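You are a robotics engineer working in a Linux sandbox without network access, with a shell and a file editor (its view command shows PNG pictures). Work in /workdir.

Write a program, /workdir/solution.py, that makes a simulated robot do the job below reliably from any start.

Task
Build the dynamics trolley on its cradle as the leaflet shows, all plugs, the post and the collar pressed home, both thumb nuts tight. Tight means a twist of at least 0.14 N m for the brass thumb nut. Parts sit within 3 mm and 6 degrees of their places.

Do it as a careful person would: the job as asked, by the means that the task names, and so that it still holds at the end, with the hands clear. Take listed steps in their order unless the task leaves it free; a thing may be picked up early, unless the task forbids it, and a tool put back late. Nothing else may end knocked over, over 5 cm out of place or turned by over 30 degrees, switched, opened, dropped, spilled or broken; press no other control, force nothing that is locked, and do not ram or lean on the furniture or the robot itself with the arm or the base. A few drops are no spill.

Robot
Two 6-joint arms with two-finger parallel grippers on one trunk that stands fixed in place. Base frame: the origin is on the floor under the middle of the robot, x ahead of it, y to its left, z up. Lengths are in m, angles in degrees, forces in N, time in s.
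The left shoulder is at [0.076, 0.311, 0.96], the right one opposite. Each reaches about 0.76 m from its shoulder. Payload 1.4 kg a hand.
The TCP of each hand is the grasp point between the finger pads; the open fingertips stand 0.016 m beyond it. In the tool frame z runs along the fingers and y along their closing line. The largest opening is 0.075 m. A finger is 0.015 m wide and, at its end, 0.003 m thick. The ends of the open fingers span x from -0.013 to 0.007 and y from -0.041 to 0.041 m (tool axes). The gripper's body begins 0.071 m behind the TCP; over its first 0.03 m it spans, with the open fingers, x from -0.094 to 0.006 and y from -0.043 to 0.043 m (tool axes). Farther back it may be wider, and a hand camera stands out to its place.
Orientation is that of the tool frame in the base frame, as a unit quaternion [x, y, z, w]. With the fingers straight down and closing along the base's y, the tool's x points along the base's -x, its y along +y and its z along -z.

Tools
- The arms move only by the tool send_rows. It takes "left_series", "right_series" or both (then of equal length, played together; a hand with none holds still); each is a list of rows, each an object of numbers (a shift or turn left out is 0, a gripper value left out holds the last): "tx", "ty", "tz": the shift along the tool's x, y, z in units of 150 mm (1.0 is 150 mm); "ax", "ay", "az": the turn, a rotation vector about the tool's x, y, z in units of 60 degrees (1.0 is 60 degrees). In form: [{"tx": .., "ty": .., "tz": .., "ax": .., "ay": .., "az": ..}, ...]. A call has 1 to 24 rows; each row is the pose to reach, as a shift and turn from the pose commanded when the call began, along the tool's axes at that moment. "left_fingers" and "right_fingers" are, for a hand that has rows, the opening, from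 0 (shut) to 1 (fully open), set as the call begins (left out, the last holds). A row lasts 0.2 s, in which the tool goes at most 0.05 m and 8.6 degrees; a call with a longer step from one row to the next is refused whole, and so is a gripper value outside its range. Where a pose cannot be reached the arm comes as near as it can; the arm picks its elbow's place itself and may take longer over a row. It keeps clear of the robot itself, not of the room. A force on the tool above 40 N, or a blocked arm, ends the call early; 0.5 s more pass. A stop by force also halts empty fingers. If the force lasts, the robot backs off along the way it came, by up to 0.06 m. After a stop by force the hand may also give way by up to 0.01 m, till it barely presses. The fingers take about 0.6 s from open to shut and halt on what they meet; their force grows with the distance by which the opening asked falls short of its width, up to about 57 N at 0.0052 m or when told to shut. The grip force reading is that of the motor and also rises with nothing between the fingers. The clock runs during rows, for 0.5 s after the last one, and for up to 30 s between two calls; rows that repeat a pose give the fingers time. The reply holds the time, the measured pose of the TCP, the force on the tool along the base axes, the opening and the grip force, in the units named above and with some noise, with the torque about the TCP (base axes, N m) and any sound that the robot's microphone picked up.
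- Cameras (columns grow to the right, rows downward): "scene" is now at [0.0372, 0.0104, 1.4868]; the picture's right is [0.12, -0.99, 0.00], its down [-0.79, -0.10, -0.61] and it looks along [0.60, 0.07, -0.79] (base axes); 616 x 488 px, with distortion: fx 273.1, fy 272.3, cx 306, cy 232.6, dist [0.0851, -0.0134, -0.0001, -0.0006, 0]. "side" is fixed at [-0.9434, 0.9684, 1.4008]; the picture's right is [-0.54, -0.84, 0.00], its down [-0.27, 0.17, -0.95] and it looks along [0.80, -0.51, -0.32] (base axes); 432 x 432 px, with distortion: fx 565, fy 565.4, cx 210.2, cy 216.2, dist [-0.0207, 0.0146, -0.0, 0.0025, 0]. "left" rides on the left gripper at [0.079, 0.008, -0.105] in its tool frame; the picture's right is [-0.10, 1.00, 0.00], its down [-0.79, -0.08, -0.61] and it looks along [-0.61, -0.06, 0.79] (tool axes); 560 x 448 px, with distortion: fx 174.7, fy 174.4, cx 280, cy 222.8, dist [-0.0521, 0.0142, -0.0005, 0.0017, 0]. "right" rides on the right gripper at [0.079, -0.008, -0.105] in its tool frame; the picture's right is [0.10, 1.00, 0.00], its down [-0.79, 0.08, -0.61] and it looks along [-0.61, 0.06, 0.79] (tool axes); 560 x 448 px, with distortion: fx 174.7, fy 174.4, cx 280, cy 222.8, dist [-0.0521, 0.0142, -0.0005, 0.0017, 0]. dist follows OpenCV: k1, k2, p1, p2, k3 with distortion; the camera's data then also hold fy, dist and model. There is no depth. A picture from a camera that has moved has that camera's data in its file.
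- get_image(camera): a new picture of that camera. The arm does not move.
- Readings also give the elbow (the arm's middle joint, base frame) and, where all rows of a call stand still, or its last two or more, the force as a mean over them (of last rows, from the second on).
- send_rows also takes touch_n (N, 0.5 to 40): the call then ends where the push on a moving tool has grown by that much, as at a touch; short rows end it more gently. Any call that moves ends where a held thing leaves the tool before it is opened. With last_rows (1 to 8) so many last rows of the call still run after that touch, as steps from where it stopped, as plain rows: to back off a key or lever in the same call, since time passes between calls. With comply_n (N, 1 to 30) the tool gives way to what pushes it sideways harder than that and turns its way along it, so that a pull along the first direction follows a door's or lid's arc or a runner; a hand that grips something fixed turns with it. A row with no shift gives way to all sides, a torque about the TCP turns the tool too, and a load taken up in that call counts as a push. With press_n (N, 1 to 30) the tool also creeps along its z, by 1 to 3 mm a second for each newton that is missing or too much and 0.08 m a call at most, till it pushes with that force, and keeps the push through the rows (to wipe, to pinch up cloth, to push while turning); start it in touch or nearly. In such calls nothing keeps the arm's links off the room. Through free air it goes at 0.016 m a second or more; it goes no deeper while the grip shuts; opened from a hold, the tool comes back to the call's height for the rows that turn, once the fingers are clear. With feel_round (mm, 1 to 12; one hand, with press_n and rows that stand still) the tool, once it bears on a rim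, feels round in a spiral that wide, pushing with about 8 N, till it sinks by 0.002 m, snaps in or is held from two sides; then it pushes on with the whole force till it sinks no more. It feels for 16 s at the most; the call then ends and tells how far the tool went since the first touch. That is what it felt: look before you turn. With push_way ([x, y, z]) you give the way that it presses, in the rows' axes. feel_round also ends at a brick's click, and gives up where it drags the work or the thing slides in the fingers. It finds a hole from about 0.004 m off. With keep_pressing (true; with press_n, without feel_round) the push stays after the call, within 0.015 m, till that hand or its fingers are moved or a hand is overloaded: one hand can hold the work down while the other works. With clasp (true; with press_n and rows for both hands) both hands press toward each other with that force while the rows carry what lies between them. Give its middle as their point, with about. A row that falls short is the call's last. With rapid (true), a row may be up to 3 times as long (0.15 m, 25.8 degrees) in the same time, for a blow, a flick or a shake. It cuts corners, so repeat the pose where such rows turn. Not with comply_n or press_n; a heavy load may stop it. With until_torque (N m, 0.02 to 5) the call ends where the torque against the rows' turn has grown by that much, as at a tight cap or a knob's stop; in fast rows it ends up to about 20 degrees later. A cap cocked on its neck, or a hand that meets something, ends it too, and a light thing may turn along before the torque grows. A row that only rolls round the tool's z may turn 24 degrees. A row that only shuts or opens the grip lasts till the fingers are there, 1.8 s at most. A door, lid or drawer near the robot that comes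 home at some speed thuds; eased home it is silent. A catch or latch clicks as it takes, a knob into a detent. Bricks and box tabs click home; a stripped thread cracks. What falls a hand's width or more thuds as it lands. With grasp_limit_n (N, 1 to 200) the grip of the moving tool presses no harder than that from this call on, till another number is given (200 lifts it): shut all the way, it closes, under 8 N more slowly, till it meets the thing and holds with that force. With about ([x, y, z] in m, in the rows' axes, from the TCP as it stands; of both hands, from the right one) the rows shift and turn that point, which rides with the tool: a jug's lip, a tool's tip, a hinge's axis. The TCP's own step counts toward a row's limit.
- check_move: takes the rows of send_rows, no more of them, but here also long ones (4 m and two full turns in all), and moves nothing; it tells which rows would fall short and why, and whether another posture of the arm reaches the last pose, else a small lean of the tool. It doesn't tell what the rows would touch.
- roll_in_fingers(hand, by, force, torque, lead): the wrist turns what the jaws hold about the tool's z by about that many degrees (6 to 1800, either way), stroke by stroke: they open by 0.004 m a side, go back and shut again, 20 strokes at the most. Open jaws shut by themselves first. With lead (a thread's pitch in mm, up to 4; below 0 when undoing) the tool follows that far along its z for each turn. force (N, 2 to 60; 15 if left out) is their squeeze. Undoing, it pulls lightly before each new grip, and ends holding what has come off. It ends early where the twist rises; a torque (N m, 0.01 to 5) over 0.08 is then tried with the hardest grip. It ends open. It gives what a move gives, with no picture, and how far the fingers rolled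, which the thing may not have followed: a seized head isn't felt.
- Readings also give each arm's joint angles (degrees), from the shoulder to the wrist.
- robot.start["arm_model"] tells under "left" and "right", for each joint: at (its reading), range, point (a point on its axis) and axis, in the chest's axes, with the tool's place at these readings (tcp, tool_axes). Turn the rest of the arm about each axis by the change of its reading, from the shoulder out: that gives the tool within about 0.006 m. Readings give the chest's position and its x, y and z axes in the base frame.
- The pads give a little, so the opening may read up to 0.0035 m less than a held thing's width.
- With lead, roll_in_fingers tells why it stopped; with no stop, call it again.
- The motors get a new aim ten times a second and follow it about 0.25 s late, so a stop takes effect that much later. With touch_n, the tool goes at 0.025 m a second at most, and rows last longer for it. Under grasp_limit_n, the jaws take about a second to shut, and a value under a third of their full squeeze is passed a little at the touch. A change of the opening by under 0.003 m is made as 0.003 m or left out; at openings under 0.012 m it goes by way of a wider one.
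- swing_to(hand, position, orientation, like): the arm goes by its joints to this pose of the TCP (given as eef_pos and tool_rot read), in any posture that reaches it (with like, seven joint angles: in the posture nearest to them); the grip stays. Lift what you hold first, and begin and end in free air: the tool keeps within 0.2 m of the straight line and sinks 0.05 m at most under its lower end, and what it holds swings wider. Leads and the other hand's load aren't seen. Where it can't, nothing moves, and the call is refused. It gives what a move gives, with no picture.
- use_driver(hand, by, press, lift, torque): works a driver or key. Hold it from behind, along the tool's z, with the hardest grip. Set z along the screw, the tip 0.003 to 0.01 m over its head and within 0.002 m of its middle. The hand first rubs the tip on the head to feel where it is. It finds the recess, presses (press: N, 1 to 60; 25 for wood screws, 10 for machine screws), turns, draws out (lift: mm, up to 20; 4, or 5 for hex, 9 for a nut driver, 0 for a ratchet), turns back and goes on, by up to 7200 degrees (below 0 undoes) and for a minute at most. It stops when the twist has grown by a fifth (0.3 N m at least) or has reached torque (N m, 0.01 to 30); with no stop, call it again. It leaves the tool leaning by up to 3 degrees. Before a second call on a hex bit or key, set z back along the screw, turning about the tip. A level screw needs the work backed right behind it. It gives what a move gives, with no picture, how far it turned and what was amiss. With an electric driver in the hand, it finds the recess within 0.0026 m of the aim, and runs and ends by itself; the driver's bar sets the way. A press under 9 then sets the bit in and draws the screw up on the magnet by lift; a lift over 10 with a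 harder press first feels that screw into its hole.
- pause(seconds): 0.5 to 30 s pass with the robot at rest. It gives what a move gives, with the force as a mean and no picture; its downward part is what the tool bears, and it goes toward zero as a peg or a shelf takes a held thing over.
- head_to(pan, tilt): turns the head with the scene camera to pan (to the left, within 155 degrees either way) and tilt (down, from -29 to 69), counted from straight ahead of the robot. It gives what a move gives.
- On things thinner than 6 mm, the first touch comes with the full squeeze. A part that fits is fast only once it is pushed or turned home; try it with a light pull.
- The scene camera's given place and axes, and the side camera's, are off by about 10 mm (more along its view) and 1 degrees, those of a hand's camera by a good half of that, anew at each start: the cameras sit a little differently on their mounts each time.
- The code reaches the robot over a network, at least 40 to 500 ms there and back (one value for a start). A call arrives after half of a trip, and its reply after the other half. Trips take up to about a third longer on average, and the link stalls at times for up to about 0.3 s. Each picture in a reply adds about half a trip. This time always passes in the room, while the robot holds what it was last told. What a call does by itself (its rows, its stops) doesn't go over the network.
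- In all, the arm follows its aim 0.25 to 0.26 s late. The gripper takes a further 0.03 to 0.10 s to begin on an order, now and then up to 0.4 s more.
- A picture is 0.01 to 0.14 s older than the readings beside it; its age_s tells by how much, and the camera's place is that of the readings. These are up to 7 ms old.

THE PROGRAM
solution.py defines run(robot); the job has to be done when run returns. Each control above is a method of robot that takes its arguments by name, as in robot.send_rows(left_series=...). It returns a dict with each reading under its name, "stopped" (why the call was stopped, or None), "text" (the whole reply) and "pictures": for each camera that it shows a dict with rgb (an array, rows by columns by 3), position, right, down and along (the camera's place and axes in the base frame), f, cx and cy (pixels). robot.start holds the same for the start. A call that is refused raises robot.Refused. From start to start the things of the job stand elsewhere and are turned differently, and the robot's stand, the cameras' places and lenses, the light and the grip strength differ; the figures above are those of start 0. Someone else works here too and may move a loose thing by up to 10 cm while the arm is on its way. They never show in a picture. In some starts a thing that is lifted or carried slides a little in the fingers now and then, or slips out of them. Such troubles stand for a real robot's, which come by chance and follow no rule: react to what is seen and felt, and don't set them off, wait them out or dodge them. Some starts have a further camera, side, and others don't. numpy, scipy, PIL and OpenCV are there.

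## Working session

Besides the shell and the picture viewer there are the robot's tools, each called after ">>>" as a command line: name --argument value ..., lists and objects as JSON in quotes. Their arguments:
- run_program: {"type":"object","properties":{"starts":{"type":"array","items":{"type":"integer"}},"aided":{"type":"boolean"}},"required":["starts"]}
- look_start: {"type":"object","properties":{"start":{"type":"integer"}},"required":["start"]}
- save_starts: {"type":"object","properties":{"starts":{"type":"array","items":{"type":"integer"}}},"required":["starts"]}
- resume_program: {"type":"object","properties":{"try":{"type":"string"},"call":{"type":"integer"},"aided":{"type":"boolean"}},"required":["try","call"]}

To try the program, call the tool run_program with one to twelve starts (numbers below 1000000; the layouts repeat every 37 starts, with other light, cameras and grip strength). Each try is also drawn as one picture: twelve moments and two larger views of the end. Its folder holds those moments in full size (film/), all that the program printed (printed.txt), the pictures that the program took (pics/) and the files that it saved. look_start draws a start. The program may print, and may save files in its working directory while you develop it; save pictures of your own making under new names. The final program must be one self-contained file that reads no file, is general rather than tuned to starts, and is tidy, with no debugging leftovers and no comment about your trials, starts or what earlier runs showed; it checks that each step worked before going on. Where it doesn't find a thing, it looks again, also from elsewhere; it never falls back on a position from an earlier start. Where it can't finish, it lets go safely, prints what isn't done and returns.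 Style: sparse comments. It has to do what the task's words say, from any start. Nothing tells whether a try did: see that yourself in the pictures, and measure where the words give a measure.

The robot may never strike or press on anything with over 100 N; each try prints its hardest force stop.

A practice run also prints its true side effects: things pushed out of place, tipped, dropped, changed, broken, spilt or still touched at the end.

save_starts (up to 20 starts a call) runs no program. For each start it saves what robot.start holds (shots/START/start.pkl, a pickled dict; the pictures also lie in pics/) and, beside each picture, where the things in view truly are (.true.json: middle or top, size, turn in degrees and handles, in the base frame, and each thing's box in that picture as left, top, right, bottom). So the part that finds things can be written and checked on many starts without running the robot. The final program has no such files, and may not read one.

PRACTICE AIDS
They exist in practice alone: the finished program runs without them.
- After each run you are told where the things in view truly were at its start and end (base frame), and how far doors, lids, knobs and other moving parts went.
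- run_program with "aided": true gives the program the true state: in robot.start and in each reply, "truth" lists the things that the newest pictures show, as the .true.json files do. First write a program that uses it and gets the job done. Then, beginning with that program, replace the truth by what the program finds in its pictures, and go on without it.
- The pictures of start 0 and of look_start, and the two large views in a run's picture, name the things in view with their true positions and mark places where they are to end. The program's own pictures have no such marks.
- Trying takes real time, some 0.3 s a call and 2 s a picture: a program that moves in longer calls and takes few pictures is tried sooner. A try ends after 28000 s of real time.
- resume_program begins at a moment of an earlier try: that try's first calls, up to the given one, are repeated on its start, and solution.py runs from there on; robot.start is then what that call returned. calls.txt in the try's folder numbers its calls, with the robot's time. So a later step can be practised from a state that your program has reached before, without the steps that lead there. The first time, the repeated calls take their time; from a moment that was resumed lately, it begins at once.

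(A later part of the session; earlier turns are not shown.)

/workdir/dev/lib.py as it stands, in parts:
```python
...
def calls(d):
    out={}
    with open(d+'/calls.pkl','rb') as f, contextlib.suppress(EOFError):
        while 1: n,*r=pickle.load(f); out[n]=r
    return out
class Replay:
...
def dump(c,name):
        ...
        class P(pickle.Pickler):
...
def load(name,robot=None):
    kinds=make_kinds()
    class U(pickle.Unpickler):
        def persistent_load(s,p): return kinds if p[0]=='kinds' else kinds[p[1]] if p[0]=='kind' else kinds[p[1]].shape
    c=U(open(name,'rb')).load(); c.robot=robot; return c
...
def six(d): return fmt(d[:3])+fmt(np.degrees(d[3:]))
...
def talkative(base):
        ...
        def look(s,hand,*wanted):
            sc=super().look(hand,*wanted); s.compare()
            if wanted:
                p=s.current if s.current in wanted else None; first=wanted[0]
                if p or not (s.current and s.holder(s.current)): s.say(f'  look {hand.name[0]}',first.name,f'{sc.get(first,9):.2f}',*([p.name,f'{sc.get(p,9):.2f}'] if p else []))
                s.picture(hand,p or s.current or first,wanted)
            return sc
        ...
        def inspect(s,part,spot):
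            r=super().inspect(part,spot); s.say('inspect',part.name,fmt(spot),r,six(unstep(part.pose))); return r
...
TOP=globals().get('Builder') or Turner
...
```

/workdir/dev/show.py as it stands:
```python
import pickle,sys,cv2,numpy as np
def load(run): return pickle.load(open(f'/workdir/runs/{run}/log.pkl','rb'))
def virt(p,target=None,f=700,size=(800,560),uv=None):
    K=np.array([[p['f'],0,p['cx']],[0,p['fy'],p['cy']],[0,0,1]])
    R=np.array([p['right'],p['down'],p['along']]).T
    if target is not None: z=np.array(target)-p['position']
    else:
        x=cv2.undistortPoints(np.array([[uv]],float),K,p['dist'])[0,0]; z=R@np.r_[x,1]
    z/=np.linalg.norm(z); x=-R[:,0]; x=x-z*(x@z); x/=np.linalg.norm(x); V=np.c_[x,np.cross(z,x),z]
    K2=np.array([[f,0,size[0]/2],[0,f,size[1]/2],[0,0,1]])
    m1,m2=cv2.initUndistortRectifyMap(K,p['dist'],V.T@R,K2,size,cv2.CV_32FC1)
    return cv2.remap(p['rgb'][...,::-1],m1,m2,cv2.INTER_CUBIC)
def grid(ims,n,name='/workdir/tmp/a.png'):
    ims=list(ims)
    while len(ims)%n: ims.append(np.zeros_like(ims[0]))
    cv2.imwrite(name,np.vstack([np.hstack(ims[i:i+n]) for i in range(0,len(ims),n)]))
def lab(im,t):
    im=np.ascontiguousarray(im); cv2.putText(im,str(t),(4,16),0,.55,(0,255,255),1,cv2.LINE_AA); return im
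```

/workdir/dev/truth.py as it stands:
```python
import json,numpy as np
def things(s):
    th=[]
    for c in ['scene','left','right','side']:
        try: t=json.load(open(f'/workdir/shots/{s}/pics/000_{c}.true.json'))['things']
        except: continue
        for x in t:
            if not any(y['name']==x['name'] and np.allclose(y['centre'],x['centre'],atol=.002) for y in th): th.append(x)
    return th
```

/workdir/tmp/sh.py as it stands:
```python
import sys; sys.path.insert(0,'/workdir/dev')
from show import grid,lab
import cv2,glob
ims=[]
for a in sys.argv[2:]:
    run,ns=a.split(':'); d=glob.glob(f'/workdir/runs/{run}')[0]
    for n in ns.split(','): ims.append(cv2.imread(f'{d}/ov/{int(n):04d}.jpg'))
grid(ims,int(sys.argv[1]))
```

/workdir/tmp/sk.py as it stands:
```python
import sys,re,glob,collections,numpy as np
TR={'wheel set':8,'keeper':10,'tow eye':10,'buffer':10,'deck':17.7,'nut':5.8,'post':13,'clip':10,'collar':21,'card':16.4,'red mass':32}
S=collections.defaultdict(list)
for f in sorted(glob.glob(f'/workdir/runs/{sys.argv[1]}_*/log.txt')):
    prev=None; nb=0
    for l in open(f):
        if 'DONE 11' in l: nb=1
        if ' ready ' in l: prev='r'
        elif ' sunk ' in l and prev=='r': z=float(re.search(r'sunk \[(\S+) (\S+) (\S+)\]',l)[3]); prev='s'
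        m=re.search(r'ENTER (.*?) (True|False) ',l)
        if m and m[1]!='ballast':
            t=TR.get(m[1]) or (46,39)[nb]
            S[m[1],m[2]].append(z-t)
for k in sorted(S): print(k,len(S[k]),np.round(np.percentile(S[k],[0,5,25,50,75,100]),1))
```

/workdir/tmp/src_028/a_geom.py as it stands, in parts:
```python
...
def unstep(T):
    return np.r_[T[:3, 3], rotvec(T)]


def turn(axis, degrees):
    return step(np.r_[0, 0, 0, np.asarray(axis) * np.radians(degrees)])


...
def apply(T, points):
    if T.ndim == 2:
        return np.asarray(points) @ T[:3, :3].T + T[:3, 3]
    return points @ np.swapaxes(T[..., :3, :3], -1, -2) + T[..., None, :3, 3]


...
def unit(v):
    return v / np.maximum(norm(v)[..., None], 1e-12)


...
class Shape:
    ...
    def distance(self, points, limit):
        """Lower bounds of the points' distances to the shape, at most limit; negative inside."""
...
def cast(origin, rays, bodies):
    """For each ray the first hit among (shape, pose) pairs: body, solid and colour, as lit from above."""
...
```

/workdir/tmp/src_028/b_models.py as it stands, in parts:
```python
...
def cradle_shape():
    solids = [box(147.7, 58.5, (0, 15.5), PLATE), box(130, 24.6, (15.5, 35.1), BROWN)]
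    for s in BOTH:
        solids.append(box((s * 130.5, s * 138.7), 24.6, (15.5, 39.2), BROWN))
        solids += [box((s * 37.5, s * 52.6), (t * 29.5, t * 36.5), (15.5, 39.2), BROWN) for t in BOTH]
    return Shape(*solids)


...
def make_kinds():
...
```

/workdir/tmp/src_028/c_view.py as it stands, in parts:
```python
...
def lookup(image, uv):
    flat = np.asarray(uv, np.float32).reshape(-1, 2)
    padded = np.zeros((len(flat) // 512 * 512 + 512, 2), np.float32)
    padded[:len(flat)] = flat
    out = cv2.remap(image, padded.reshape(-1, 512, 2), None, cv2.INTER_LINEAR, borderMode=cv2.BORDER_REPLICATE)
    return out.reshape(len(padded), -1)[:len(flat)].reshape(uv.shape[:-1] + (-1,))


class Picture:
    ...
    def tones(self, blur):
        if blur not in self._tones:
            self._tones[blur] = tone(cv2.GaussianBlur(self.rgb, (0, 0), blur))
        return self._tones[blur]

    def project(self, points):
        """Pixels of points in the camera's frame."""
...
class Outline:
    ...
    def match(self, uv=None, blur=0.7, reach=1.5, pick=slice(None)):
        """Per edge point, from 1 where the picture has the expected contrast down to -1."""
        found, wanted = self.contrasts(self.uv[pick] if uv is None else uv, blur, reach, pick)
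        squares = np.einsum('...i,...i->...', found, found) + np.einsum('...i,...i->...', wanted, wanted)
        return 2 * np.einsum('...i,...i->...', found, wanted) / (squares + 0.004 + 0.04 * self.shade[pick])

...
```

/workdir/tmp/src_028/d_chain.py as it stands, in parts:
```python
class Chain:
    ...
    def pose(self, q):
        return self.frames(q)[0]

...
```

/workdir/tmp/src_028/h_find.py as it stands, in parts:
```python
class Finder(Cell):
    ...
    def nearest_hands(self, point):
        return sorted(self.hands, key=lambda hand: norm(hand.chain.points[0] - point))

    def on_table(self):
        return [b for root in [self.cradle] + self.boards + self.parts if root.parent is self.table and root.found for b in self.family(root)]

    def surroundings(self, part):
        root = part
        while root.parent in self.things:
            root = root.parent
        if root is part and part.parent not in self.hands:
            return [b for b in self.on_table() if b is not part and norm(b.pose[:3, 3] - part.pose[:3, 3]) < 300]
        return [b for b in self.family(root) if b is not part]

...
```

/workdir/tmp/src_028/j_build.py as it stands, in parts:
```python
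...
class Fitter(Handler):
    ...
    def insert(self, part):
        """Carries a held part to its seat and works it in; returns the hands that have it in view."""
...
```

```bash
cd /workdir; cat src/c_view.py; ls runs/028_start46 | head -30; ls runs/028_start46/pics | sed -n '100,104p'; python3 tmp/sh.py 3 028_start46:325,327,334,341,342,345
```

```text
def tone(rgb):
    """Log brightness and two log colour ratios; their differences ignore exposure and tint."""
    log = np.log(rgb + np.float32(14))
    return log @ np.array([[0.2, 0.9, -0.45], [0.25, -0.9, -0.45], [0.1, 0, 0.9]], np.float32)


def likeness(tones, colour):
    return np.exp(-0.5 * (((tones - tone(np.array(colour))) / (0.25, 0.16, 0.22)) ** 2).sum(-1))


def lookup(image, uv):
    flat = np.asarray(uv, np.float32).reshape(-1, 2)
    padded = np.zeros((len(flat) // 512 * 512 + 512, 2), np.float32)
    padded[:len(flat)] = flat
    out = cv2.remap(image, padded.reshape(-1, 512, 2), None, cv2.INTER_LINEAR, borderMode=cv2.BORDER_REPLICATE)
    return out.reshape(len(padded), -1)[:len(flat)].reshape(uv.shape[:-1] + (-1,))


class Picture:
    def __init__(self, data):
        self.rgb = np.asarray(data['rgb'], np.float32)
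        self.f = np.array([data['f'], data.get('fy', data['f'])])
        self.middle = np.array([data['cx'], data['cy']])
        self.dist = np.array(data.get('dist', np.zeros(5)), float)
        self.size = np.array(self.rgb.shape[1::-1])
        self.stated = at(*np.array(data['position']) * 1000)
        self.stated[:3, :3] = Rotation.from_matrix(np.c_[data['right'], data['down'], data['along']]).as_matrix()
        self._tones = {}

    def tones(self, blur):
        if blur not in self._tones:
            self._tones[blur] = tone(cv2.GaussianBlur(self.rgb, (0, 0), blur))
        return self._tones[blur]

    def project(self, points):
        """Pixels of points in the camera's frame."""
        z = np.maximum(points[..., 2], 1e-3)
        x, y = np.clip(points[..., 0] / z, -3, 3), np.clip(points[..., 1] / z, -3, 3)
        k1, k2, p1, p2, k3 = self.dist
        r2 = x * x + y * y
        s = np.minimum(r2, 5.0 if self.f[0] < 200 else 2.6)
        gain = 1 + s * (k1 + s * (k2 + s * k3))
        u = x * gain + 2 * p1 * x * y + p2 * (r2 + 2 * x * x)
        v = y * gain + 2 * p2 * x * y + p1 * (r2 + 2 * y * y)
        return np.stack([u, v], -1) * self.f + self.middle

    def rays(self, uv):
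        K = np.array([[self.f[0], 0, self.middle[0]], [0, self.f[1], self.middle[1]], [0, 0, 1]])
        xy = cv2.undistortPoints(np.asarray(uv, float).reshape(-1, 1, 2), K, self.dist)[:, 0]
        return unit(np.c_[xy, np.ones(len(xy))])

    def slopes(self, camera, points):
        """Pixels of world points, and their change with a shift of the points."""
        local = apply(inv(camera), points)
        uv = self.project(local)
        return uv, np.stack([self.project(local + 0.01 * e) - uv for e in camera[:3, :3]], -1) * 100

    def inside(self, uv, margin=3):
        return ((uv > margin) & (uv < self.size - 1 - margin)).all(-1)


class Outline:
    """The visible colour edges of some of the bodies, as a camera should show them."""

    def __init__(self, picture, camera, bodies, wanted, spacing=2.0, width=1.6):
        eye, back = camera[:3, 3], inv(camera)
        parts = []
        for b in wanted:
            shape, T = bodies[b]
            sight = shape.points - apply(inv(T), eye)
            facing = np.einsum('nkj,nj->nk', shape.faces, sight) < 0
            k = np.flatnonzero(np.where(shape.finish[shape.owner, 1] > 0, facing.any(1), facing[:, 0] != facing[:, 1]))
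            local = apply(back @ T, shape.points[k])
            seen = (local[:, 2] > 15) & picture.inside(picture.project(local))
            k, local = k[seen], local[seen]
            ahead = picture.project(local + 0.01 * shape.tangents[k] @ (back @ T)[:3, :3].T)
            run = np.cumsum(norm(ahead - picture.project(local)) * 100 * shape.length[k]) / spacing
            k = k[np.diff(np.floor(run), prepend=0) > 0]
            out = unit(np.cross(shape.tangents[k], sight[k]))
            out *= np.sign((out * shape.faces[k].sum(1)).sum(1))[:, None]
            R = T[:3, :3].T
            parts.append((np.full(len(k), b), shape.owner[k], *shape.finish[shape.owner[k]].T,
                          apply(T, shape.points[k]), shape.tangents[k] @ R, out @ R))
        body, owner, shiny, shade, points, tangents, out = map(np.concatenate, zip(*parts))
        uv, slope = picture.slopes(camera, points)
        along = unit(np.einsum('nij,nj->ni', slope, tangents))
        normal = np.c_[-along[:, 1], along[:, 0]]
        rate = np.einsum('ni,nij,nj->n', normal, slope, out)
        normal *= np.sign(rate)[:, None]
        offsets = np.array([-width, -0.4, 0.4, width])[:, None, None] / np.maximum(np.abs(rate), 0.05)[:, None]
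        hit, solid, colour = cast(eye, unit(points + offsets * out - eye).reshape(-1, 3), bodies)
        hit, solid, colour = hit.reshape(4, -1), solid.reshape(4, -1), colour.reshape(4, -1, 3)
        inner, outer = 0.4 * colour[0] + 0.6 * colour[1], 0.6 * colour[2] + 0.4 * colour[3]
        keep = (hit[1] == body) & (solid[1] == owner) & (colour[:, :, 0] >= 0).all(0)
        # At its rim a shiny piece shows what lies behind it, dimmed.
        mirrors = shiny > 0
        inner[mirrors] = 0.78 * outer[mirrors]
        keep &= np.where(mirrors, outer.mean(1) > 90, norm(tone(np.abs(colour[2])) - tone(np.abs(colour[1]))) + shade > 0.17)
        self.picture = picture
        self.body, self.points, self.shade = body[keep], points[keep], shade[keep].astype(np.float32)
        self.uv, self.slope, self.normal = uv[keep], slope[keep], normal[keep]
        self.inner, self.outer = inner[keep], outer[keep]
        self.contrast = tone(self.outer.astype(np.float32)) - tone(self.inner.astype(np.float32))

    def motion(self):
        """How each edge point's pixel follows a twist of its body about the world's origin."""
        return np.concatenate([self.slope, np.cross(self.points[:, None], self.slope)], 2)

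    def contrasts(self, uv, blur, reach, pick=slice(None)):
        """The contrasts that the picture has at uv, and the nearest ones that the edges could have."""
        tones, shift = self.picture.tones(blur), self.normal[pick] * reach
        found = lookup(tones, uv + shift) - lookup(tones, uv - shift)
        wanted = np.broadcast_to(self.contrast[pick], found.shape).copy()
        wanted[..., 0] += np.clip(found[..., 0] - wanted[..., 0], -self.shade[pick], self.shade[pick])
        return found, wanted

    def match(self, uv=None, blur=0.7, reach=1.5, pick=slice(None)):
        """Per edge point, from 1 where the picture has the expected contrast down to -1."""
        found, wanted = self.contrasts(self.uv[pick] if uv is None else uv, blur, reach, pick)
        squares = np.einsum('...i,...i->...', found, found) + np.einsum('...i,...i->...', wanted, wanted)
        return 2 * np.einsum('...i,...i->...', found, wanted) / (squares + 0.004 + 0.04 * self.shade[pick])

    def measure(self, uv, reach):
        """How far each edge lies from uv along its normal, in pixels, and a weight for that."""
        s = np.arange(-reach - 1.0, reach + 1.01, 0.5)
        side = np.c_[self.normal[:, 1], -self.normal[:, 0]][:, None] * 0.7
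        line = uv[:, None] + s[:, None] * self.normal[:, None]
        rgb = sum(lookup(self.picture.rgb, line + k * side) for k in (-1, 0, 1)) / 3
        darker = self.contrasts(uv, 0.7, reach + 0.5)[1][:, :1] - self.contrast[:, :1]
        inner = (self.inner + 14) * np.exp(-darker / 0.55) - 14
        change, grey = self.outer - inner, unit(self.outer + inner)
        way = change - 0.6 * grey * (change * grey).sum(1, keepdims=True)
        profile = np.einsum('nsc,nc->ns', rgb, way / ((way * change).sum(1, keepdims=True) + 1))
        rise = profile[:, 2:] - profile[:, :-2]
        mid = rise[:, 1:-1]
        peak = (mid >= rise[:, :-2]) & (mid >= rise[:, 2:])
        k = np.argmax(peak * np.minimum(mid, 0.6) * np.exp(-0.5 * (s[2:-2] / reach) ** 2), 1)
        n = np.arange(len(k))
        a, b, c = rise[n, k], rise[n, k + 1], rise[n, k + 2]
        offset = s[k + 2] + 0.25 * np.clip((a - c) / np.minimum(a - 2 * b + c, -1e-6), -1, 1)
        weight = peak[n, k] * np.clip(b / 0.2, 0, 1) * np.clip(b * norm(change) / 14, 0, 1)
        return offset, weight * np.clip(self.match(uv + offset[:, None] * self.normal) * 2, 0, 1)
calls.txt
film
film.png
log.txt
ov
pics
printed.txt
s18.pkl
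s261.pkl
s315.pkl
s55.pkl
s601.pkl
s756.pkl
s796.pkl
s93.pkl
solution.py
1180_right.png
1189_left.json
1189_left.png
1192_left.json
1192_left.png
```

View /workdir/tmp/a.png

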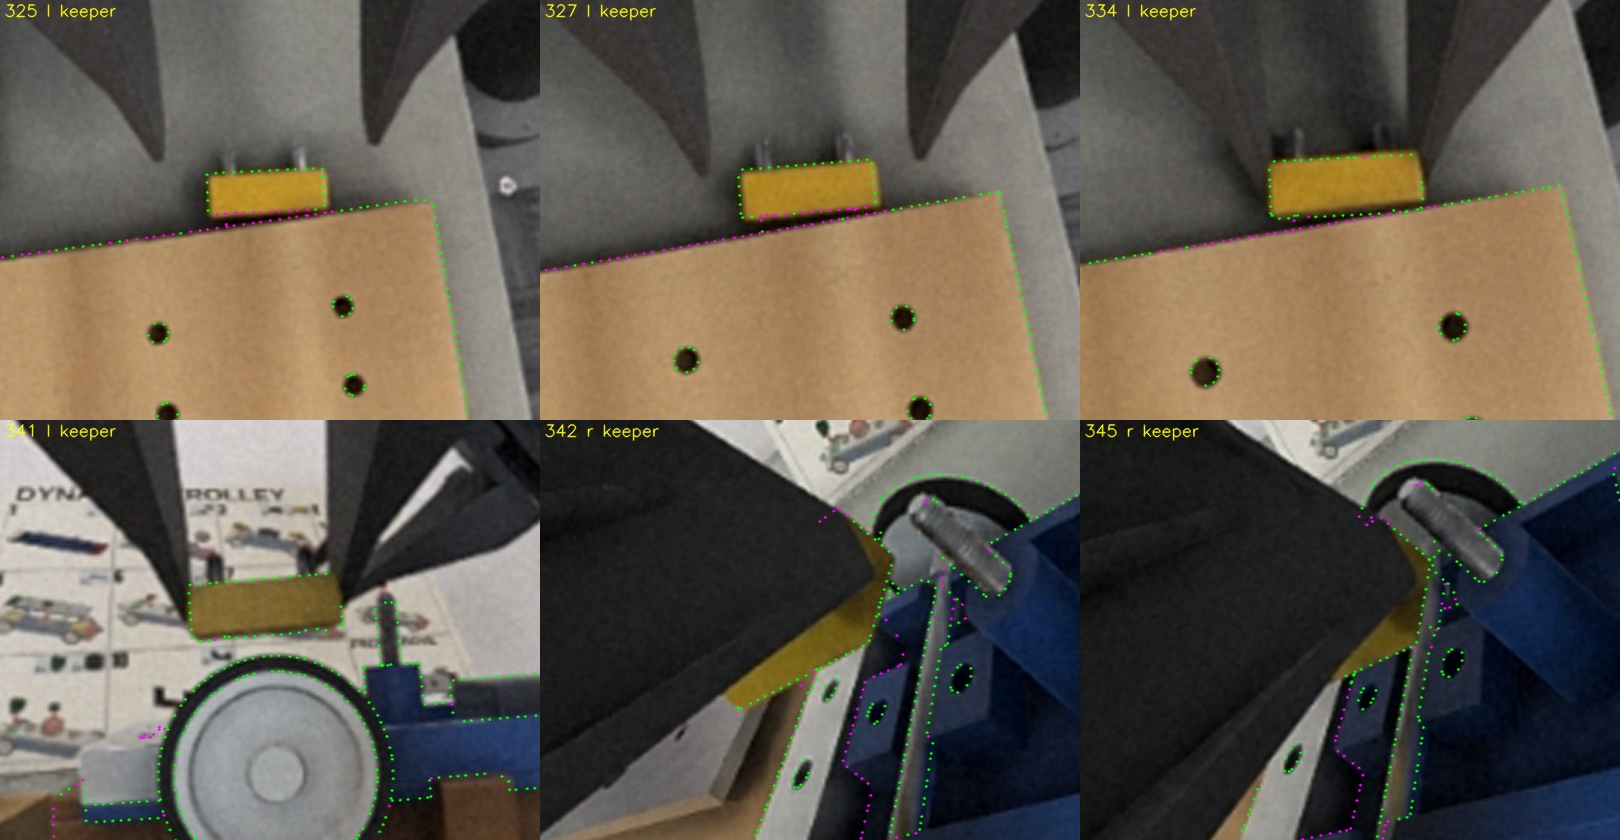

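```bash
cd /workdir
grep -H 'inspect keeper' runs/02[2-8]_*/log.txt | cut -c1-150; cat runs/028_start46/pics/320_left.json 2>/dev/null || ls runs/028_start46/pics | grep '^3[12]'
```

```text
runs/023_start19/log.txt:#217 355s inspect keeper [272.0 256.0 758.0] True [267.4 257.4 748.5][62.8 84.4 76.5]
runs/023_start7/log.txt:#151 271s inspect keeper [254.0 232.0 758.0] True [249.6 231.4 748.2][52.6 94.3 89.9]
runs/023_start7/log.txt:#220 385s inspect keeper [344.0 229.0 758.0] True [347.2 224.9 748.7][13.5 -115.2 -129.3]
runs/023_start7/log.txt:#243 432s inspect keeper [311.0 -83.0 758.0] True [312.2 -86.3 754.4][3.1 -178.2 1.8]
runs/025_start0/log.txt:#151 278s inspect keeper [317.0 448.0 758.0] True [312.6 451.5 748.2][61.3 77.6 76.4]
runs/025_start0/log.txt:#269 468s inspect keeper [377.0 292.0 758.0] True [379.6 302.8 748.9][91.1 6.4 5.1]
runs/025_start1/log.txt:#203 303s inspect keeper [251.0 184.0 758.0] True [243.7 183.0 748.3][79.8 54.0 54.0]
runs/025_start7/log.txt:#373 587s inspect keeper [257.0 235.0 758.0] True [252.8 231.0 748.6][51.5 92.2 92.1]
runs/025_start7/log.txt:#436 701s inspect keeper [347.0 229.0 758.0] True [351.2 224.7 747.7][13.2 -121.6 -122.4]
runs/027_start0/log.txt:#138 268s inspect keeper [317.0 448.0 758.0] True [312.7 451.2 748.3][61.6 77.9 77.1]
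runs/027_start0/log.txt:#232 417s inspect keeper [377.0 292.0 758.0] True [380.6 302.8 748.5][89.6 5.8 4.0]
runs/027_start1/log.txt:#300 400s inspect keeper [251.0 181.0 758.0] True [244.2 182.4 748.5][80.5 53.7 53.5]
runs/027_start21/log.txt:#346 605s inspect keeper [365.0 202.0 758.0] True [373.2 200.2 748.8][57.4 -87.5 -87.2]
runs/027_start23/log.txt:#202 330s inspect keeper [338.0 253.0 758.0] True [343.5 249.5 748.6][19.0 -117.8 -119.0]
runs/027_start30/log.txt:#360 537s inspect keeper [476.0 268.0 758.0] True [473.6 276.5 748.1][90.5 28.4 24.3]
runs/027_start33/log.txt:#372 707s inspect keeper [581.0 118.0 758.0] True [580.6 123.6 748.2][87.5 25.4 24.3]
runs/027_start6/log.txt:#210 328s inspect keeper [548.0 226.0 758.0] True [552.7 221.6 749.1][11.5 -122.3 -119.7]
runs/027_start6/log.txt:#309 475s inspect keeper [398.0 511.0 758.0] True [407.0 508.5 748.0][29.4 -110.0 -110.6]
runs/027_start9/log.txt:#212 411s inspect keeper [434.0 169.0 758.0] True [433.5 163.2 748.4][7.3 125.8 124.9]
runs/028_start38/log.txt:#181 304s inspect keeper [248.0 178.0 758.0] True [242.5 180.0 748.6][80.8 55.1 53.5]
runs/028_start42/log.txt:#1032 1516s inspect keeper [311.0 334.0 758.0] True [317.3 332.0 747.3][38.5 -102.8 -104.1]
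runs/028_start43/log.txt:#177 324s inspect keeper [551.0 229.0 758.0] True [556.1 222.4 748.8][12.8 -119.8 -122.5]
runs/028_start43/log.txt:#296 516s inspect keeper [404.0 511.0 758.0] True [409.8 509.6 748.1][29.2 -112.5 -110.0]
runs/028_start44/log.txt:#356 478s inspect keeper [344.0 229.0 758.0] True [347.2 224.0 748.5][13.3 -122.9 -123.3]
runs/028_start44/log.txt:#725 916s inspect keeper [254.0 235.0 758.0] True [249.3 231.8 748.4][49.4 90.8 93.5]
runs/028_start46/log.txt:#322 505s inspect keeper [437.0 166.0 758.0] True [441.2 174.2 747.4][90.2 -4.3 -3.7]
runs/028_start57/log.txt:#370 552s inspect keeper [308.0 475.0 758.0] True [315.3 482.8 747.1][66.7 -70.7 -78.0]
runs/028_start67/log.txt:#322 452s inspect keeper [476.0 262.0 758.0] True [476.8 271.8 748.4][88.5 23.1 23.3]
runs/028_start70/log.txt:#325 542s inspect keeper [581.0 118.0 758.0] True [581.7 124.7 748.6][88.2 22.5 25.1]
312_right.json
312_right.png
321_right.json
321_right.png
322_left.json
322_left.png
324_right.json
324_right.png
325_left.json
325_left.png
```

```bash
cd /workdir; sed -n '314,345p' runs/028_start46/calls.txt | cut -c1-120; ls runs/028_start46/pics | grep png | sort -n | tr '\n' ' ' | cut -c1-1500; cat runs/028_start46/pics/322_left.json; ls runs/027_start0 runs/025_start0 | head -60
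```

```text
314 485.0 s send_rows
315 487.1 s send_rows
316 492.5 s send_rows
317 493.7 s head_to
318 493.9 s get_image
319 498.9 s send_rows
320 499.1 s get_image
321 504.6 s send_rows
322 504.8 s get_image
323 511.6 s send_rows
324 512.5 s send_rows
325 512.7 s get_image
326 514.5 s send_rows
327 514.8 s get_image
328 516.2 s send_rows
329 517.7 s send_rows
330 518.8 s send_rows
331 519.9 s send_rows
332 521.0 s send_rows
333 522.6 s send_rows
334 522.8 s get_image
335 525.2 s send_rows
336 530.8 s send_rows
337 533.7 s send_rows
338 535.0 s send_rows
339 540.9 s send_rows
340 542.2 s send_rows
341 542.4 s get_image
342 542.9 s get_image
343 545.3 s send_rows
344 545.5 s get_image
345 546.0 s get_image
000_left.png 000_right.png 000_scene.png 000_side.png 007_scene.png 010_left.png 012_left.png 017_right.png 020_right.png 026_left.png 028_left.png 038_left.png 046_left.png 047_right.png 049_left.png 050_right.png 057_left.png 061_left.png 066_left.png 067_right.png 073_left.png 075_left.png 082_left.png 090_left.png 091_right.png 093_left.png 094_right.png 102_left.png 106_left.png 110_left.png 111_right.png 117_left.png 119_left.png 128_left.png 138_scene.png 140_left.png 142_left.png 145_left.png 147_left.png 153_left.png 160_left.png 161_right.png 163_left.png 164_right.png 177_left.png 180_left.png 189_left.png 192_left.png 193_right.png 210_left.png 214_left.png 215_right.png 235_left.png 236_right.png 252_left.png 255_left.png 264_left.png 267_left.png 268_right.png 286_left.png 289_left.png 293_left.png 294_right.png 303_right.png 305_right.png 312_right.png 321_right.png 322_left.png 324_right.png 325_left.png 346_right.png 358_scene.png 360_left.png 362_left.png 365_left.png 367_left.png 375_left.png 382_left.png 383_right.png 385_left.png 386_right.png 396_left.png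 403_left.png 413_left.png 427_left.png 431_left.png 432_right.png 440_left.png 452_left.png 459_left.png 471_left.png 475_left.png 476_right.png 482_left.png 490_left.png 499_left.png 500_right.png 502_left.png 503_right.png 511_left.png 519_left.png 528_left.png 536_left.png 540_left.png 541_right.png 546_left.png 555_left.png 558_left.png 560_left.png 574_left.png 579_left.png 582_left.png 584_left.pn
{"position": [0.4626, -0.0995, 0.8242], "right": [-0.2441, 0.587, -0.7719], "down": [-0.522, 0.5913, 0.6148], "along": [0.8173, 0.5529, 0.1621], "f": 174.7, "cx": 280.0, "cy": 222.8, "fy": 174.4, "dist": [-0.0521, 0.0142, -0.0005, 0.0017, 0], "model": "radial", "age_s": 0.028}runs/025_start0:
calls.txt
film
film.png
log.pkl
log.txt
ov
pics
printed.txt
s144.pkl
s16.pkl
s263.pkl
s314.pkl
s367.pkl
s436.pkl
s467.pkl
s52.pkl
s658.pkl
s825.pkl
s895.pkl
s938.pkl
s95.pkl
solution.py
x1212.pkl

runs/027_start0:
calls.txt
film
film.png
log.pkl
log.txt
ov
pics
printed.txt
s1076.pkl
s1190.pkl
s1225.pkl
s1256.pkl
s1290.pkl
s131.pkl
s1364.pkl
s1398.pkl
s1448.pkl
s16.pkl
s226.pkl
s281.pkl
s51.pkl
s573.pkl
s641.pkl
s674.pkl
s865.pkl
s87.pkl
solution.py
```

```bash
cd /workdir; cat > tmp/kp.py <<'E'
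import sys; sys.path.insert(0,'/workdir/dev')
from lib import *
import re
Dev=talkative(TOP)
class Fake:
    n=0;t=0;truth=last_truth=None
    def get_image(s,camera): return {'pictures':{camera:s.q.pop(0)}}
def pics(d):
    ns=[int(l.split()[0]) for l in open(d+'/calls.txt') if 'get_image' in l]
    fs=sorted((f for f in glob.glob(d+'/pics/*.png') if not os.path.basename(f).startswith('000')),key=lambda f:int(os.path.basename(f).split('_')[0]))
    return dict(zip(ns,fs))
def rd(f):
    j=json.load(open(f[:-4]+'.json')); j['rgb']=cv2.imread(f)[...,::-1]; return j
out=[]
for f in sorted(glob.glob('/workdir/runs/02[78]_*/log.txt')):
    d=os.path.dirname(f)
    for l in open(f):
        m=re.match(r'#(\d+) \S+ inspect keeper \[(.*?)\] True',l)
        if not m: continue
        n=int(m[1]); spot=np.array(m[2].split(),float); P=pics(d)
        k=max(k for k in (int(os.path.basename(g)[1:-4]) for g in glob.glob(d+'/s[0-9]*.pkl')) if k<n)
        r=Fake(); c=load(f'{d}/s{k}.pkl',r); c.__class__=TOP
        ns=[x for x in P if x<=n][-2:]; r.q=[rd(P[x]) for x in ns]
        part=[p for p in c.parts if p.name=='keeper' and not p.found][0]
        c.view=lambda *a:True; views=[]; lk=c.look
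        def look(h,*w):
            s=lk(h,*w); views.append((h.picture,h.camera.pose)); return s
        c.look=look
        ok=c.inspect(part,spot); h=c.nearest_hands(spot)[0]; views[1]=(h.picture,h.camera.pose)
        pose0=part.pose
        for x in [x for x in P if x>n][:2]:
            hh=c.hands['right' in P[x]]; r.q=[rd(P[x])]; hh.opening=13; lk(hh,*c.surroundings(part),part); views.append((hh.picture,hh.camera.pose@inv(part.pose)@pose0) if 0 else (hh.picture,pose0@inv(part.pose)@hh.camera.pose))
        for p,_ in views: p._tones={}
        out.append((d[-13:],n,pose0,views,[(b.name,b.pose) for b in c.on_table() if b is not part and b.name in('board','cradle')]))
        print(d[-13:],n,ok,six(unstep(pose0)),flush=True)
pickle.dump(out,open('/workdir/tmp/kp.pkl','wb'))
E
OMP_NUM_THREADS=1 python3 tmp/kp.py
```

```text
Traceback (most recent call last):
  File "/workdir/tmp/kp.py", line 29, in <module>
    ok=c.inspect(part,spot); h=c.nearest_hands(spot)[0]; views[1]=(h.picture,h.camera.pose)
  File "/workdir/src/h_find.py", line 224, in inspect
    self.look(hand, *self.on_table())
    ~~~~~~~~~^^^^^^^^^^^^^^^^^^^^^^^^
  File "/workdir/tmp/kp.py", line 27, in look
    s=lk(h,*w); views.append((h.picture,h.camera.pose)); return s
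  File "/workdir/src/g_cell.py", line 39, in look
    return self.belief.see(picture, hand.camera, self.bodies(), wanted)
           ~~~~~~~~~~~~~~~^^^^^^^^^^^^^^^^^^^^^^^^^^^^^^^^^^^^^^^^^^^^^
  File "/workdir/src/e_belief.py", line 129, in see
    scores.update(self.fit(picture, camera, bodies, group))
                  ~~~~~~~~^^^^^^^^^^^^^^^^^^^^^^^^^^^^^^^^
  File "/workdir/src/e_belief.py", line 80, in fit
    outline, total = trace(), np.zeros(n)
                     ~~~~~^^
  File "/workdir/src/e_belief.py", line 78, in trace
    return Outline(picture, camera.pose, [(b.shape, b.pose) for b in bodies], wanted)
  File "/workdir/src/c_view.py", line 72, in __init__
    k = np.flatnonzero(np.where(shape.finish[shape.owner, 1] > 0, facing.any(1), facing[:, 0] != facing[:, 1]))
                                ^^^^^^^^^^^^
AttributeError: 'Shape' object has no attribute 'finish'
```

```bash
cd /workdir; sed -i "s/c.__class__=TOP/c.__class__=TOP; refresh(c); c.table.shape,c.room.shape=room_shapes(*c.cradle.pose[:2,3])/" tmp/kp.py; OMP_NUM_THREADS=1 python3 tmp/kp.py 2>&1 | tail -30
```

```text
ns/027_start0 138 True [312.5 450.8 747.9][59.9 77.7 77.0]
ns/027_start0 232 True [380.6 302.8 748.6][89.5 5.8 3.8]
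ns/027_start1 300 True [243.6 181.7 748.6][80.3 54.0 53.3]
s/027_start21 346 True [373.4 199.3 748.4][56.0 -88.2 -87.5]
s/027_start23 202 True [344.3 249.4 748.7][19.3 -117.6 -119.0]
s/027_start30 360 True [474.2 275.2 749.3][90.4 26.3 26.0]
s/027_start33 372 True [580.7 123.7 748.3][87.2 25.2 23.2]
ns/027_start6 210 True [552.9 221.1 749.0][11.5 -122.0 -119.9]
ns/027_start6 309 True [406.8 508.3 748.2][29.3 -110.1 -110.7]
ns/027_start9 212 True [432.7 162.3 747.4][9.0 126.3 124.6]
s/028_start38 181 True [241.9 180.2 748.5][81.1 55.1 53.6]
s/028_start42 1032 True [318.1 332.0 747.3][38.3 -102.9 -103.7]
Traceback (most recent call last):
  File "/workdir/tmp/kp.py", line 20, in <module>
    n=int(m[1]); spot=np.array(m[2].split(),float); P=pics(d)
                                                      ~~~~^^^
  File "/workdir/tmp/kp.py", line 9, in pics
    ns=[int(l.split()[0]) for l in open(d+'/calls.txt') if 'get_image' in l]
                                   ~~~~^^^^^^^^^^^^^^^^
FileNotFoundError: [Errno 2] No such file or directory: '/workdir/runs/028_start43/calls.txt'
```

```bash
cd /workdir; sed -i "s/        if not m: continue/        if not m or not os.path.exists(d+'\/calls.txt'): continue/" tmp/kp.py; OMP_NUM_THREADS=1 python3 tmp/kp.py 2>&1 | tail -8
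cat > tmp/kp2.py <<'E'
import sys; sys.path.insert(0,'/workdir/dev')
from lib import *
K=make_kinds()['keeper']; SH={'board':Shape(BOARD),'cradle':cradle_shape()}
FLIP=at(z=7)@turn(EX,180)@at(z=-7)
def ev(pic,cam,pose,scene):
    pts=apply(pose,np.array([(x,0,z) for x in (-12.5,12.5) for z in np.arange(-7.5,-1.5,1.0)]))
    eye=cam[:3,3]; sight=unit(pts-eye)
    body,solid,_=cast(eye,sight,[(K.shape,pose)]+scene)
    vis=(body==0)&(solid>0)
    line=pts[:,None]+unit(np.cross(sight,pose[:3,2]))[:,None]*np.arange(-5,5.1)[:,None]
    t=lookup(pic.tones(0.5),pic.project(apply(inv(cam),line)))[...,0]
    c=np.abs(t-np.linspace(t[:,0],t[:,-1],11,axis=1))[:,2:-2].max(1)
    return c[vis]
ims=[]
for name,n,pose,views,fix in pickle.load(open('/workdir/tmp/kp.pkl','rb')):
    scene=[(SH[a],T) for a,T in fix]; s=''
    for P in (pose,pose@FLIP):
        cs=[ev(p,c,P,scene) for p,c in views]
        s+=' | '+' '.join(f'{len(c):2d}:{np.median(c) if len(c) else 0:.2f}' for c in cs)
        s+=f' gap {min(sh.distance(apply(inv(T)@P,np.array([(x,0,-9) for x in (-12.5,12.5)])),9).min() for sh,T in scene):.0f}'
    print(name[-10:],n,s)
    for p,c in views[:2]:
        u,v=p.project(apply(inv(c),apply(pose,(0,0,7)))).astype(int); ims.append(lab(cv2.resize(np.clip(p.rgb[v-30:v+30,u-30:u+30,::-1],0,255).astype(np.uint8),None,fx=3,fy=3,interpolation=cv2.INTER_CUBIC),f'{name[-2:]} {n}'))
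grid(ims,8)
E
python3 tmp/kp2.py
```

```text
ns/027_start9 212 True [432.7 162.3 747.4][9.0 126.3 124.6]
s/028_start38 181 True [241.9 180.2 748.5][81.1 55.1 53.6]
s/028_start42 1032 True [318.1 332.0 747.3][38.3 -102.9 -103.7]
s/028_start44 356 True [347.3 224.0 748.6][13.0 -122.8 -123.3]
s/028_start44 725 True [249.3 231.8 748.5][49.2 91.2 93.0]
s/028_start46 322 True [441.1 175.0 748.4][90.5 -4.5 -4.0]
s/028_start57 370 True [313.8 482.8 747.9][66.6 -70.0 -78.5]
s/028_start67 322 True [476.0 272.4 748.4][88.2 23.7 23.0]
027_start0 138  | 12:0.21 12:0.18 12:0.13 12:0.11 gap 9 |  5:0.10  6:0.03  0:0.00  0:0.00 gap -7
027_start0 232  | 12:0.35 10:0.25 12:0.25 12:0.24 gap 9 | 12:0.01 12:0.02 12:0.02 12:0.03 gap 9
027_start1 300  | 12:0.42 12:0.33 12:0.36 12:0.42 gap 9 |  8:0.06  5:0.05  6:0.10  6:0.10 gap -4
27_start21 346  | 10:0.22 12:0.53 12:0.30 12:0.36 gap 9 | 12:0.03  8:0.12 12:0.02 12:0.02 gap 9
27_start23 202  | 12:0.24  0:0.00  2:0.09  0:0.00 gap 9 |  6:0.05  0:0.00  0:0.00  0:0.00 gap -7
27_start30 360  | 12:0.42 12:0.43 12:0.50 12:0.48 gap 9 | 10:0.03 12:0.03 12:0.02 12:0.01 gap 9
27_start33 372  | 12:0.64  6:0.49 12:0.72 12:0.75 gap 3 | 12:0.03  0:0.00 11:0.03 10:0.02 gap 0
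027_start6 210  | 10:0.21 12:0.38  2:0.15  0:0.00 gap 9 |  5:0.06  9:0.04  0:0.00  0:0.00 gap -5
027_start6 309  | 12:0.24 12:0.56 12:0.28 12:0.35 gap 2 | 12:0.01  8:0.01 12:0.03 12:0.06 gap 9
027_start9 212  | 12:0.33  8:0.11 12:0.45 12:0.39 gap 9 |  2:0.05  0:0.00  0:0.00  0:0.00 gap -7
28_start38 181  | 12:0.32 12:0.25 12:0.34 12:0.37 gap 9 |  8:0.04  5:0.03  6:0.10  6:0.11 gap -4
28_start42 1032  | 10:0.07 12:0.36 10:0.08 10:0.11 gap 4 | 12:0.06 10:0.02 12:0.04 12:0.05 gap 9
28_start44 356  | 10:0.10 12:0.55  6:0.16  2:0.15 gap 9 |  3:0.07  4:0.03  0:0.00  0:0.00 gap -6
28_start44 725  | 12:0.44 10:0.39 11:0.26  9:0.20 gap 9 | 11:0.05  7:0.14  6:0.10  6:0.07 gap -2
28_start46 322  |  2:0.06  0:0.00  2:0.19  1:0.11 gap -7 | 12:0.29  0:0.00 12:0.23 12:0.23 gap 9
28_start57 370  |  8:0.10 12:0.40 12:0.28 12:0.28 gap 4 | 12:0.02 12:0.14 12:0.06 12:0.07 gap 9
28_start67 322  | 12:0.39  8:0.24 12:0.36 12:0.42 gap 9 | 10:0.02 12:0.03 12:0.01 12:0.02 gap 9
```

View /workdir/tmp/a.png

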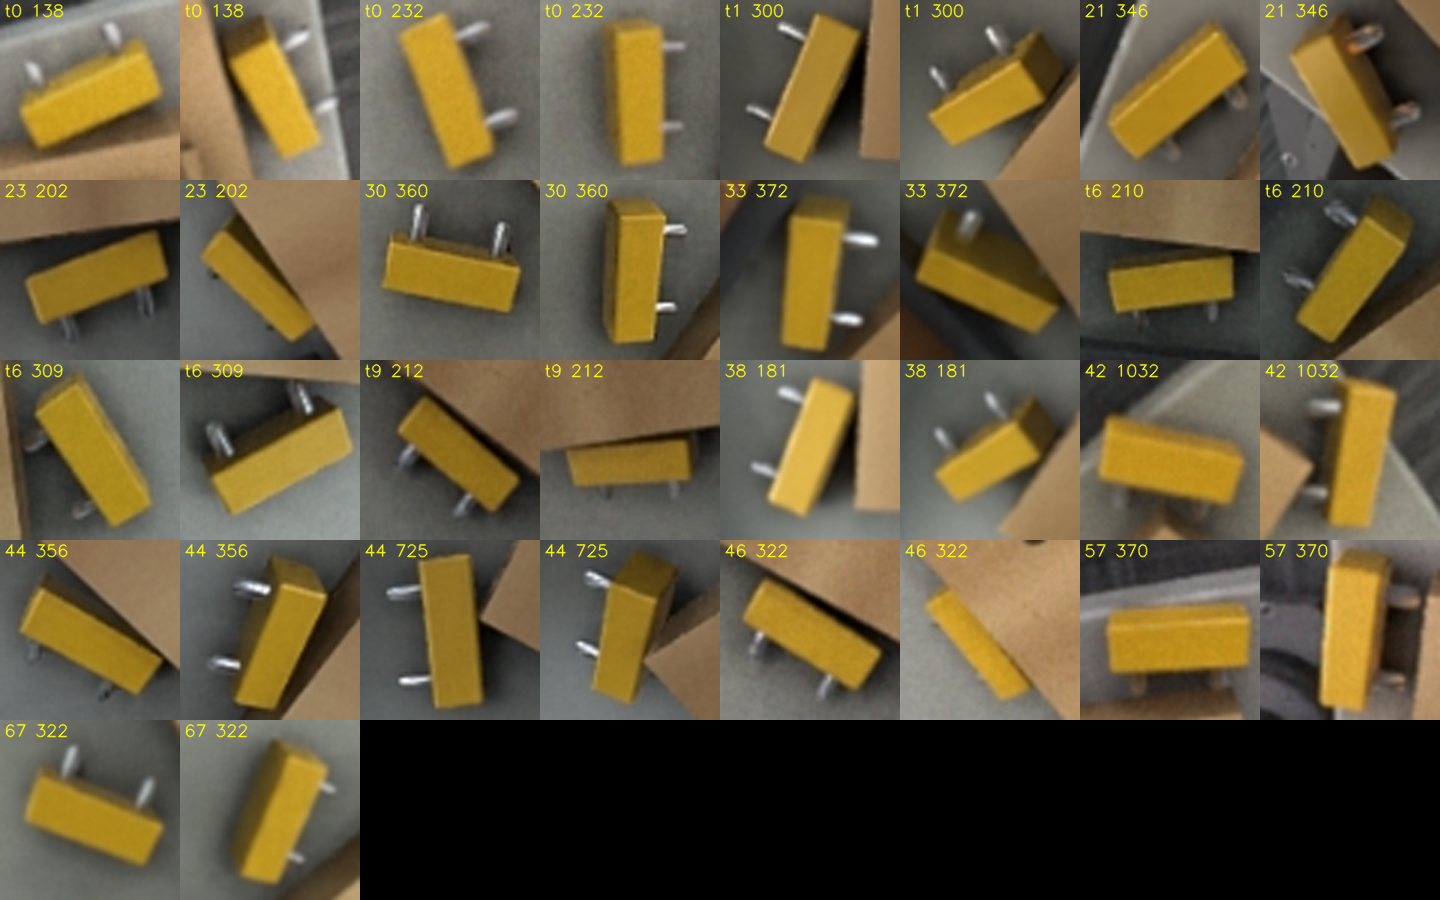

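```bash
cd /workdir; grep -H TROUBLE runs/028_*/log.txt | grep -v 'does not go in\|card' | sed 's/runs.028_start//; s/.log.txt//' | cut -c1-170; awk '/DONE 10 /{f=1} f' runs/028_start39/log.txt | grep -v 'ready\|settle\|TEXT\|swept\|sunk' | cut -c1-150 | tail -32
```

```text
38:#1117 1912s TROUBLE Trouble the right arm stopped: stopped in row 7 (right hand): the held thing left the tool; the commanded pose is now the measured one send129<foll
38:#1130 1939s TROUBLE Trouble the red mass is not where it was approach67<grasp71<bring31<fit99
39:#891 1900s TROUBLE Trouble the brass mass is not where it was approach67<grasp71<bring31<fit99
39:#939 2042s TROUBLE Trouble the brass mass is not where it was approach67<grasp71<bring31<fit99
42:#1671 2843s TROUBLE Trouble the right fingers missed the nut shut41<take_hold61<tighten64<<lambda>107
44:#738 942s TROUBLE Trouble the right fingers do not get to the keeper close_on54<grasp71<bring31<fit99
46:#107 190s TROUBLE Trouble the left arm stopped: stopped in row 5 (left hand): the held thing left the tool; the commanded pose is now the measured one send129<follow14
46:#445 672s TROUBLE Trouble the keeper has come out of its seat press_home395<insert238<bring34<fit99
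46:#526 788s TROUBLE Trouble the keeper is not home confirm470<fit101
57:#176 273s TROUBLE Trouble the ballast is not home confirm470<fit101
57:#574 844s TROUBLE Trouble the left fingers do not get to the tow eye close_on54<hand_over128<bring33<fit99
57:#594 867s TROUBLE Trouble the left fingers missed the tow eye shut41<close_on55<hand_over128<bring33<fit99
57:#1519 2582s TROUBLE Trouble the brass mass cannot be set in with this grip insert230<bring34<fit99
57:#1626 2793s TROUBLE Trouble the right arm stopped: stopped in row 6 (right hand): the held thing left the tool; the commanded pose is now the measured one send129<foll
57:#1639 2819s TROUBLE Trouble the red mass is not where it was approach67<grasp71<bring31<fit99
57:#1847 3144s TROUBLE Trouble the clip has come out of its seat press_home395<insert238<bring34<fit99
67:#972 1504s TROUBLE Trouble the left fingers missed the nut shut41<take_hold61<tighten64<<lambda>107
67:#1263 2087s TROUBLE Trouble the right arm is held up follow149<travel204<insert232<bring34<fit99
67:#1617 2682s TROUBLE Trouble the right arm has no free way travel203<approach62<grasp71<draw93<bring27<fit99
70:#29 60s TROUBLE Trouble the hands cannot meet at the wheel set hand_over116<bring33<fit99
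70:#85 149s TROUBLE Trouble the wheel set is not home confirm470<fit101
70:#503 791s TROUBLE Trouble the tow eye is not home confirm470<fit101
#884 1879s DONE 10 post
#884 1879s PLAN brass mass 4.5 [('l', 48, 49)] 1s
#889 1896s   look l board 0.79 brass mass 0.43
#891 1900s   look l board 0.78 brass mass 0.09
#891 1900s TROUBLE Trouble the brass mass is not where it was approach67<grasp71<bring31<fit99
Fitting the brass mass, attempt 1: the brass mass is not where it was.
#899 1922s   look r board 0.54 brass mass 0.70
#901 1929s   look r board 0.67 brass mass 0.40
#901 1929s PLAN brass mass 5.6 [('r', 48, 49)] 2s
#904 1940s   look r board 0.67 brass mass 0.36
#906 1944s   look r board 0.71 brass mass 0.32
#909 1951s   closed 47.3/48.0 [1.2 -0.1 0.0][-0.3 0.0 0.2]
#910 1951s   look r board 0.78 brass mass 0.21
#917 1972s   locate rl 0.43 moved [0.4 -1.0 0.0][-1.1 2.7 1.4] T[-0.8 0.2 2.9]/6 
#920 1978s   locate rl 0.31 moved [0.0 -0.1 -0.2][-0.8 0.1 1.0] T[-1.5 1.0 2.9]/7 
#925 1989s   gauge 35.3 [-1.8 -2.6 34.0]2 T[-2.2 -0.4 38.3]/8 F[-2 -1 2]
#925 1989s ENTER brass mass True [-1.8 -2.6 34.0]2 T[-2.2 -0.4 38.3]/8 F[-2 -1 2] lean 40
#928 1995s   gauge -1.6 [-0.6 -0.5 -3.1]0 T[-1.2 0.6 1.3]/8 F[-2 -1 4]
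#929 1999s HOME brass mass True [0.5 -0.3 -0.9]1 T[-1.2 0.6 1.3]/8 F[-4 -3 -2]
#932 2003s   look r cradle 0.51
#933 2003s   look l cradle 0.49
#933 2003s   locate rl 0.61 moved [0.1 0.8 2.3][0.7 -1.2 0.1] T[-1.4 0.6 -0.0]/0 
#933 2003s REVIEW brass mass 0.61 [0.3 0.3 0.3]1 T[-1.1 0.9 0.3]/0
#934 2030s DONE 11 brass mass
#934 2030s PLAN brass mass 4.9 [('r', 48, 50)] 1s
#937 2038s   look r board 0.74 brass mass 0.46
#939 2042s   look r board 0.72 brass mass 0.14
#939 2042s TROUBLE Trouble the brass mass is not where it was approach67<grasp71<bring31<fit99
```

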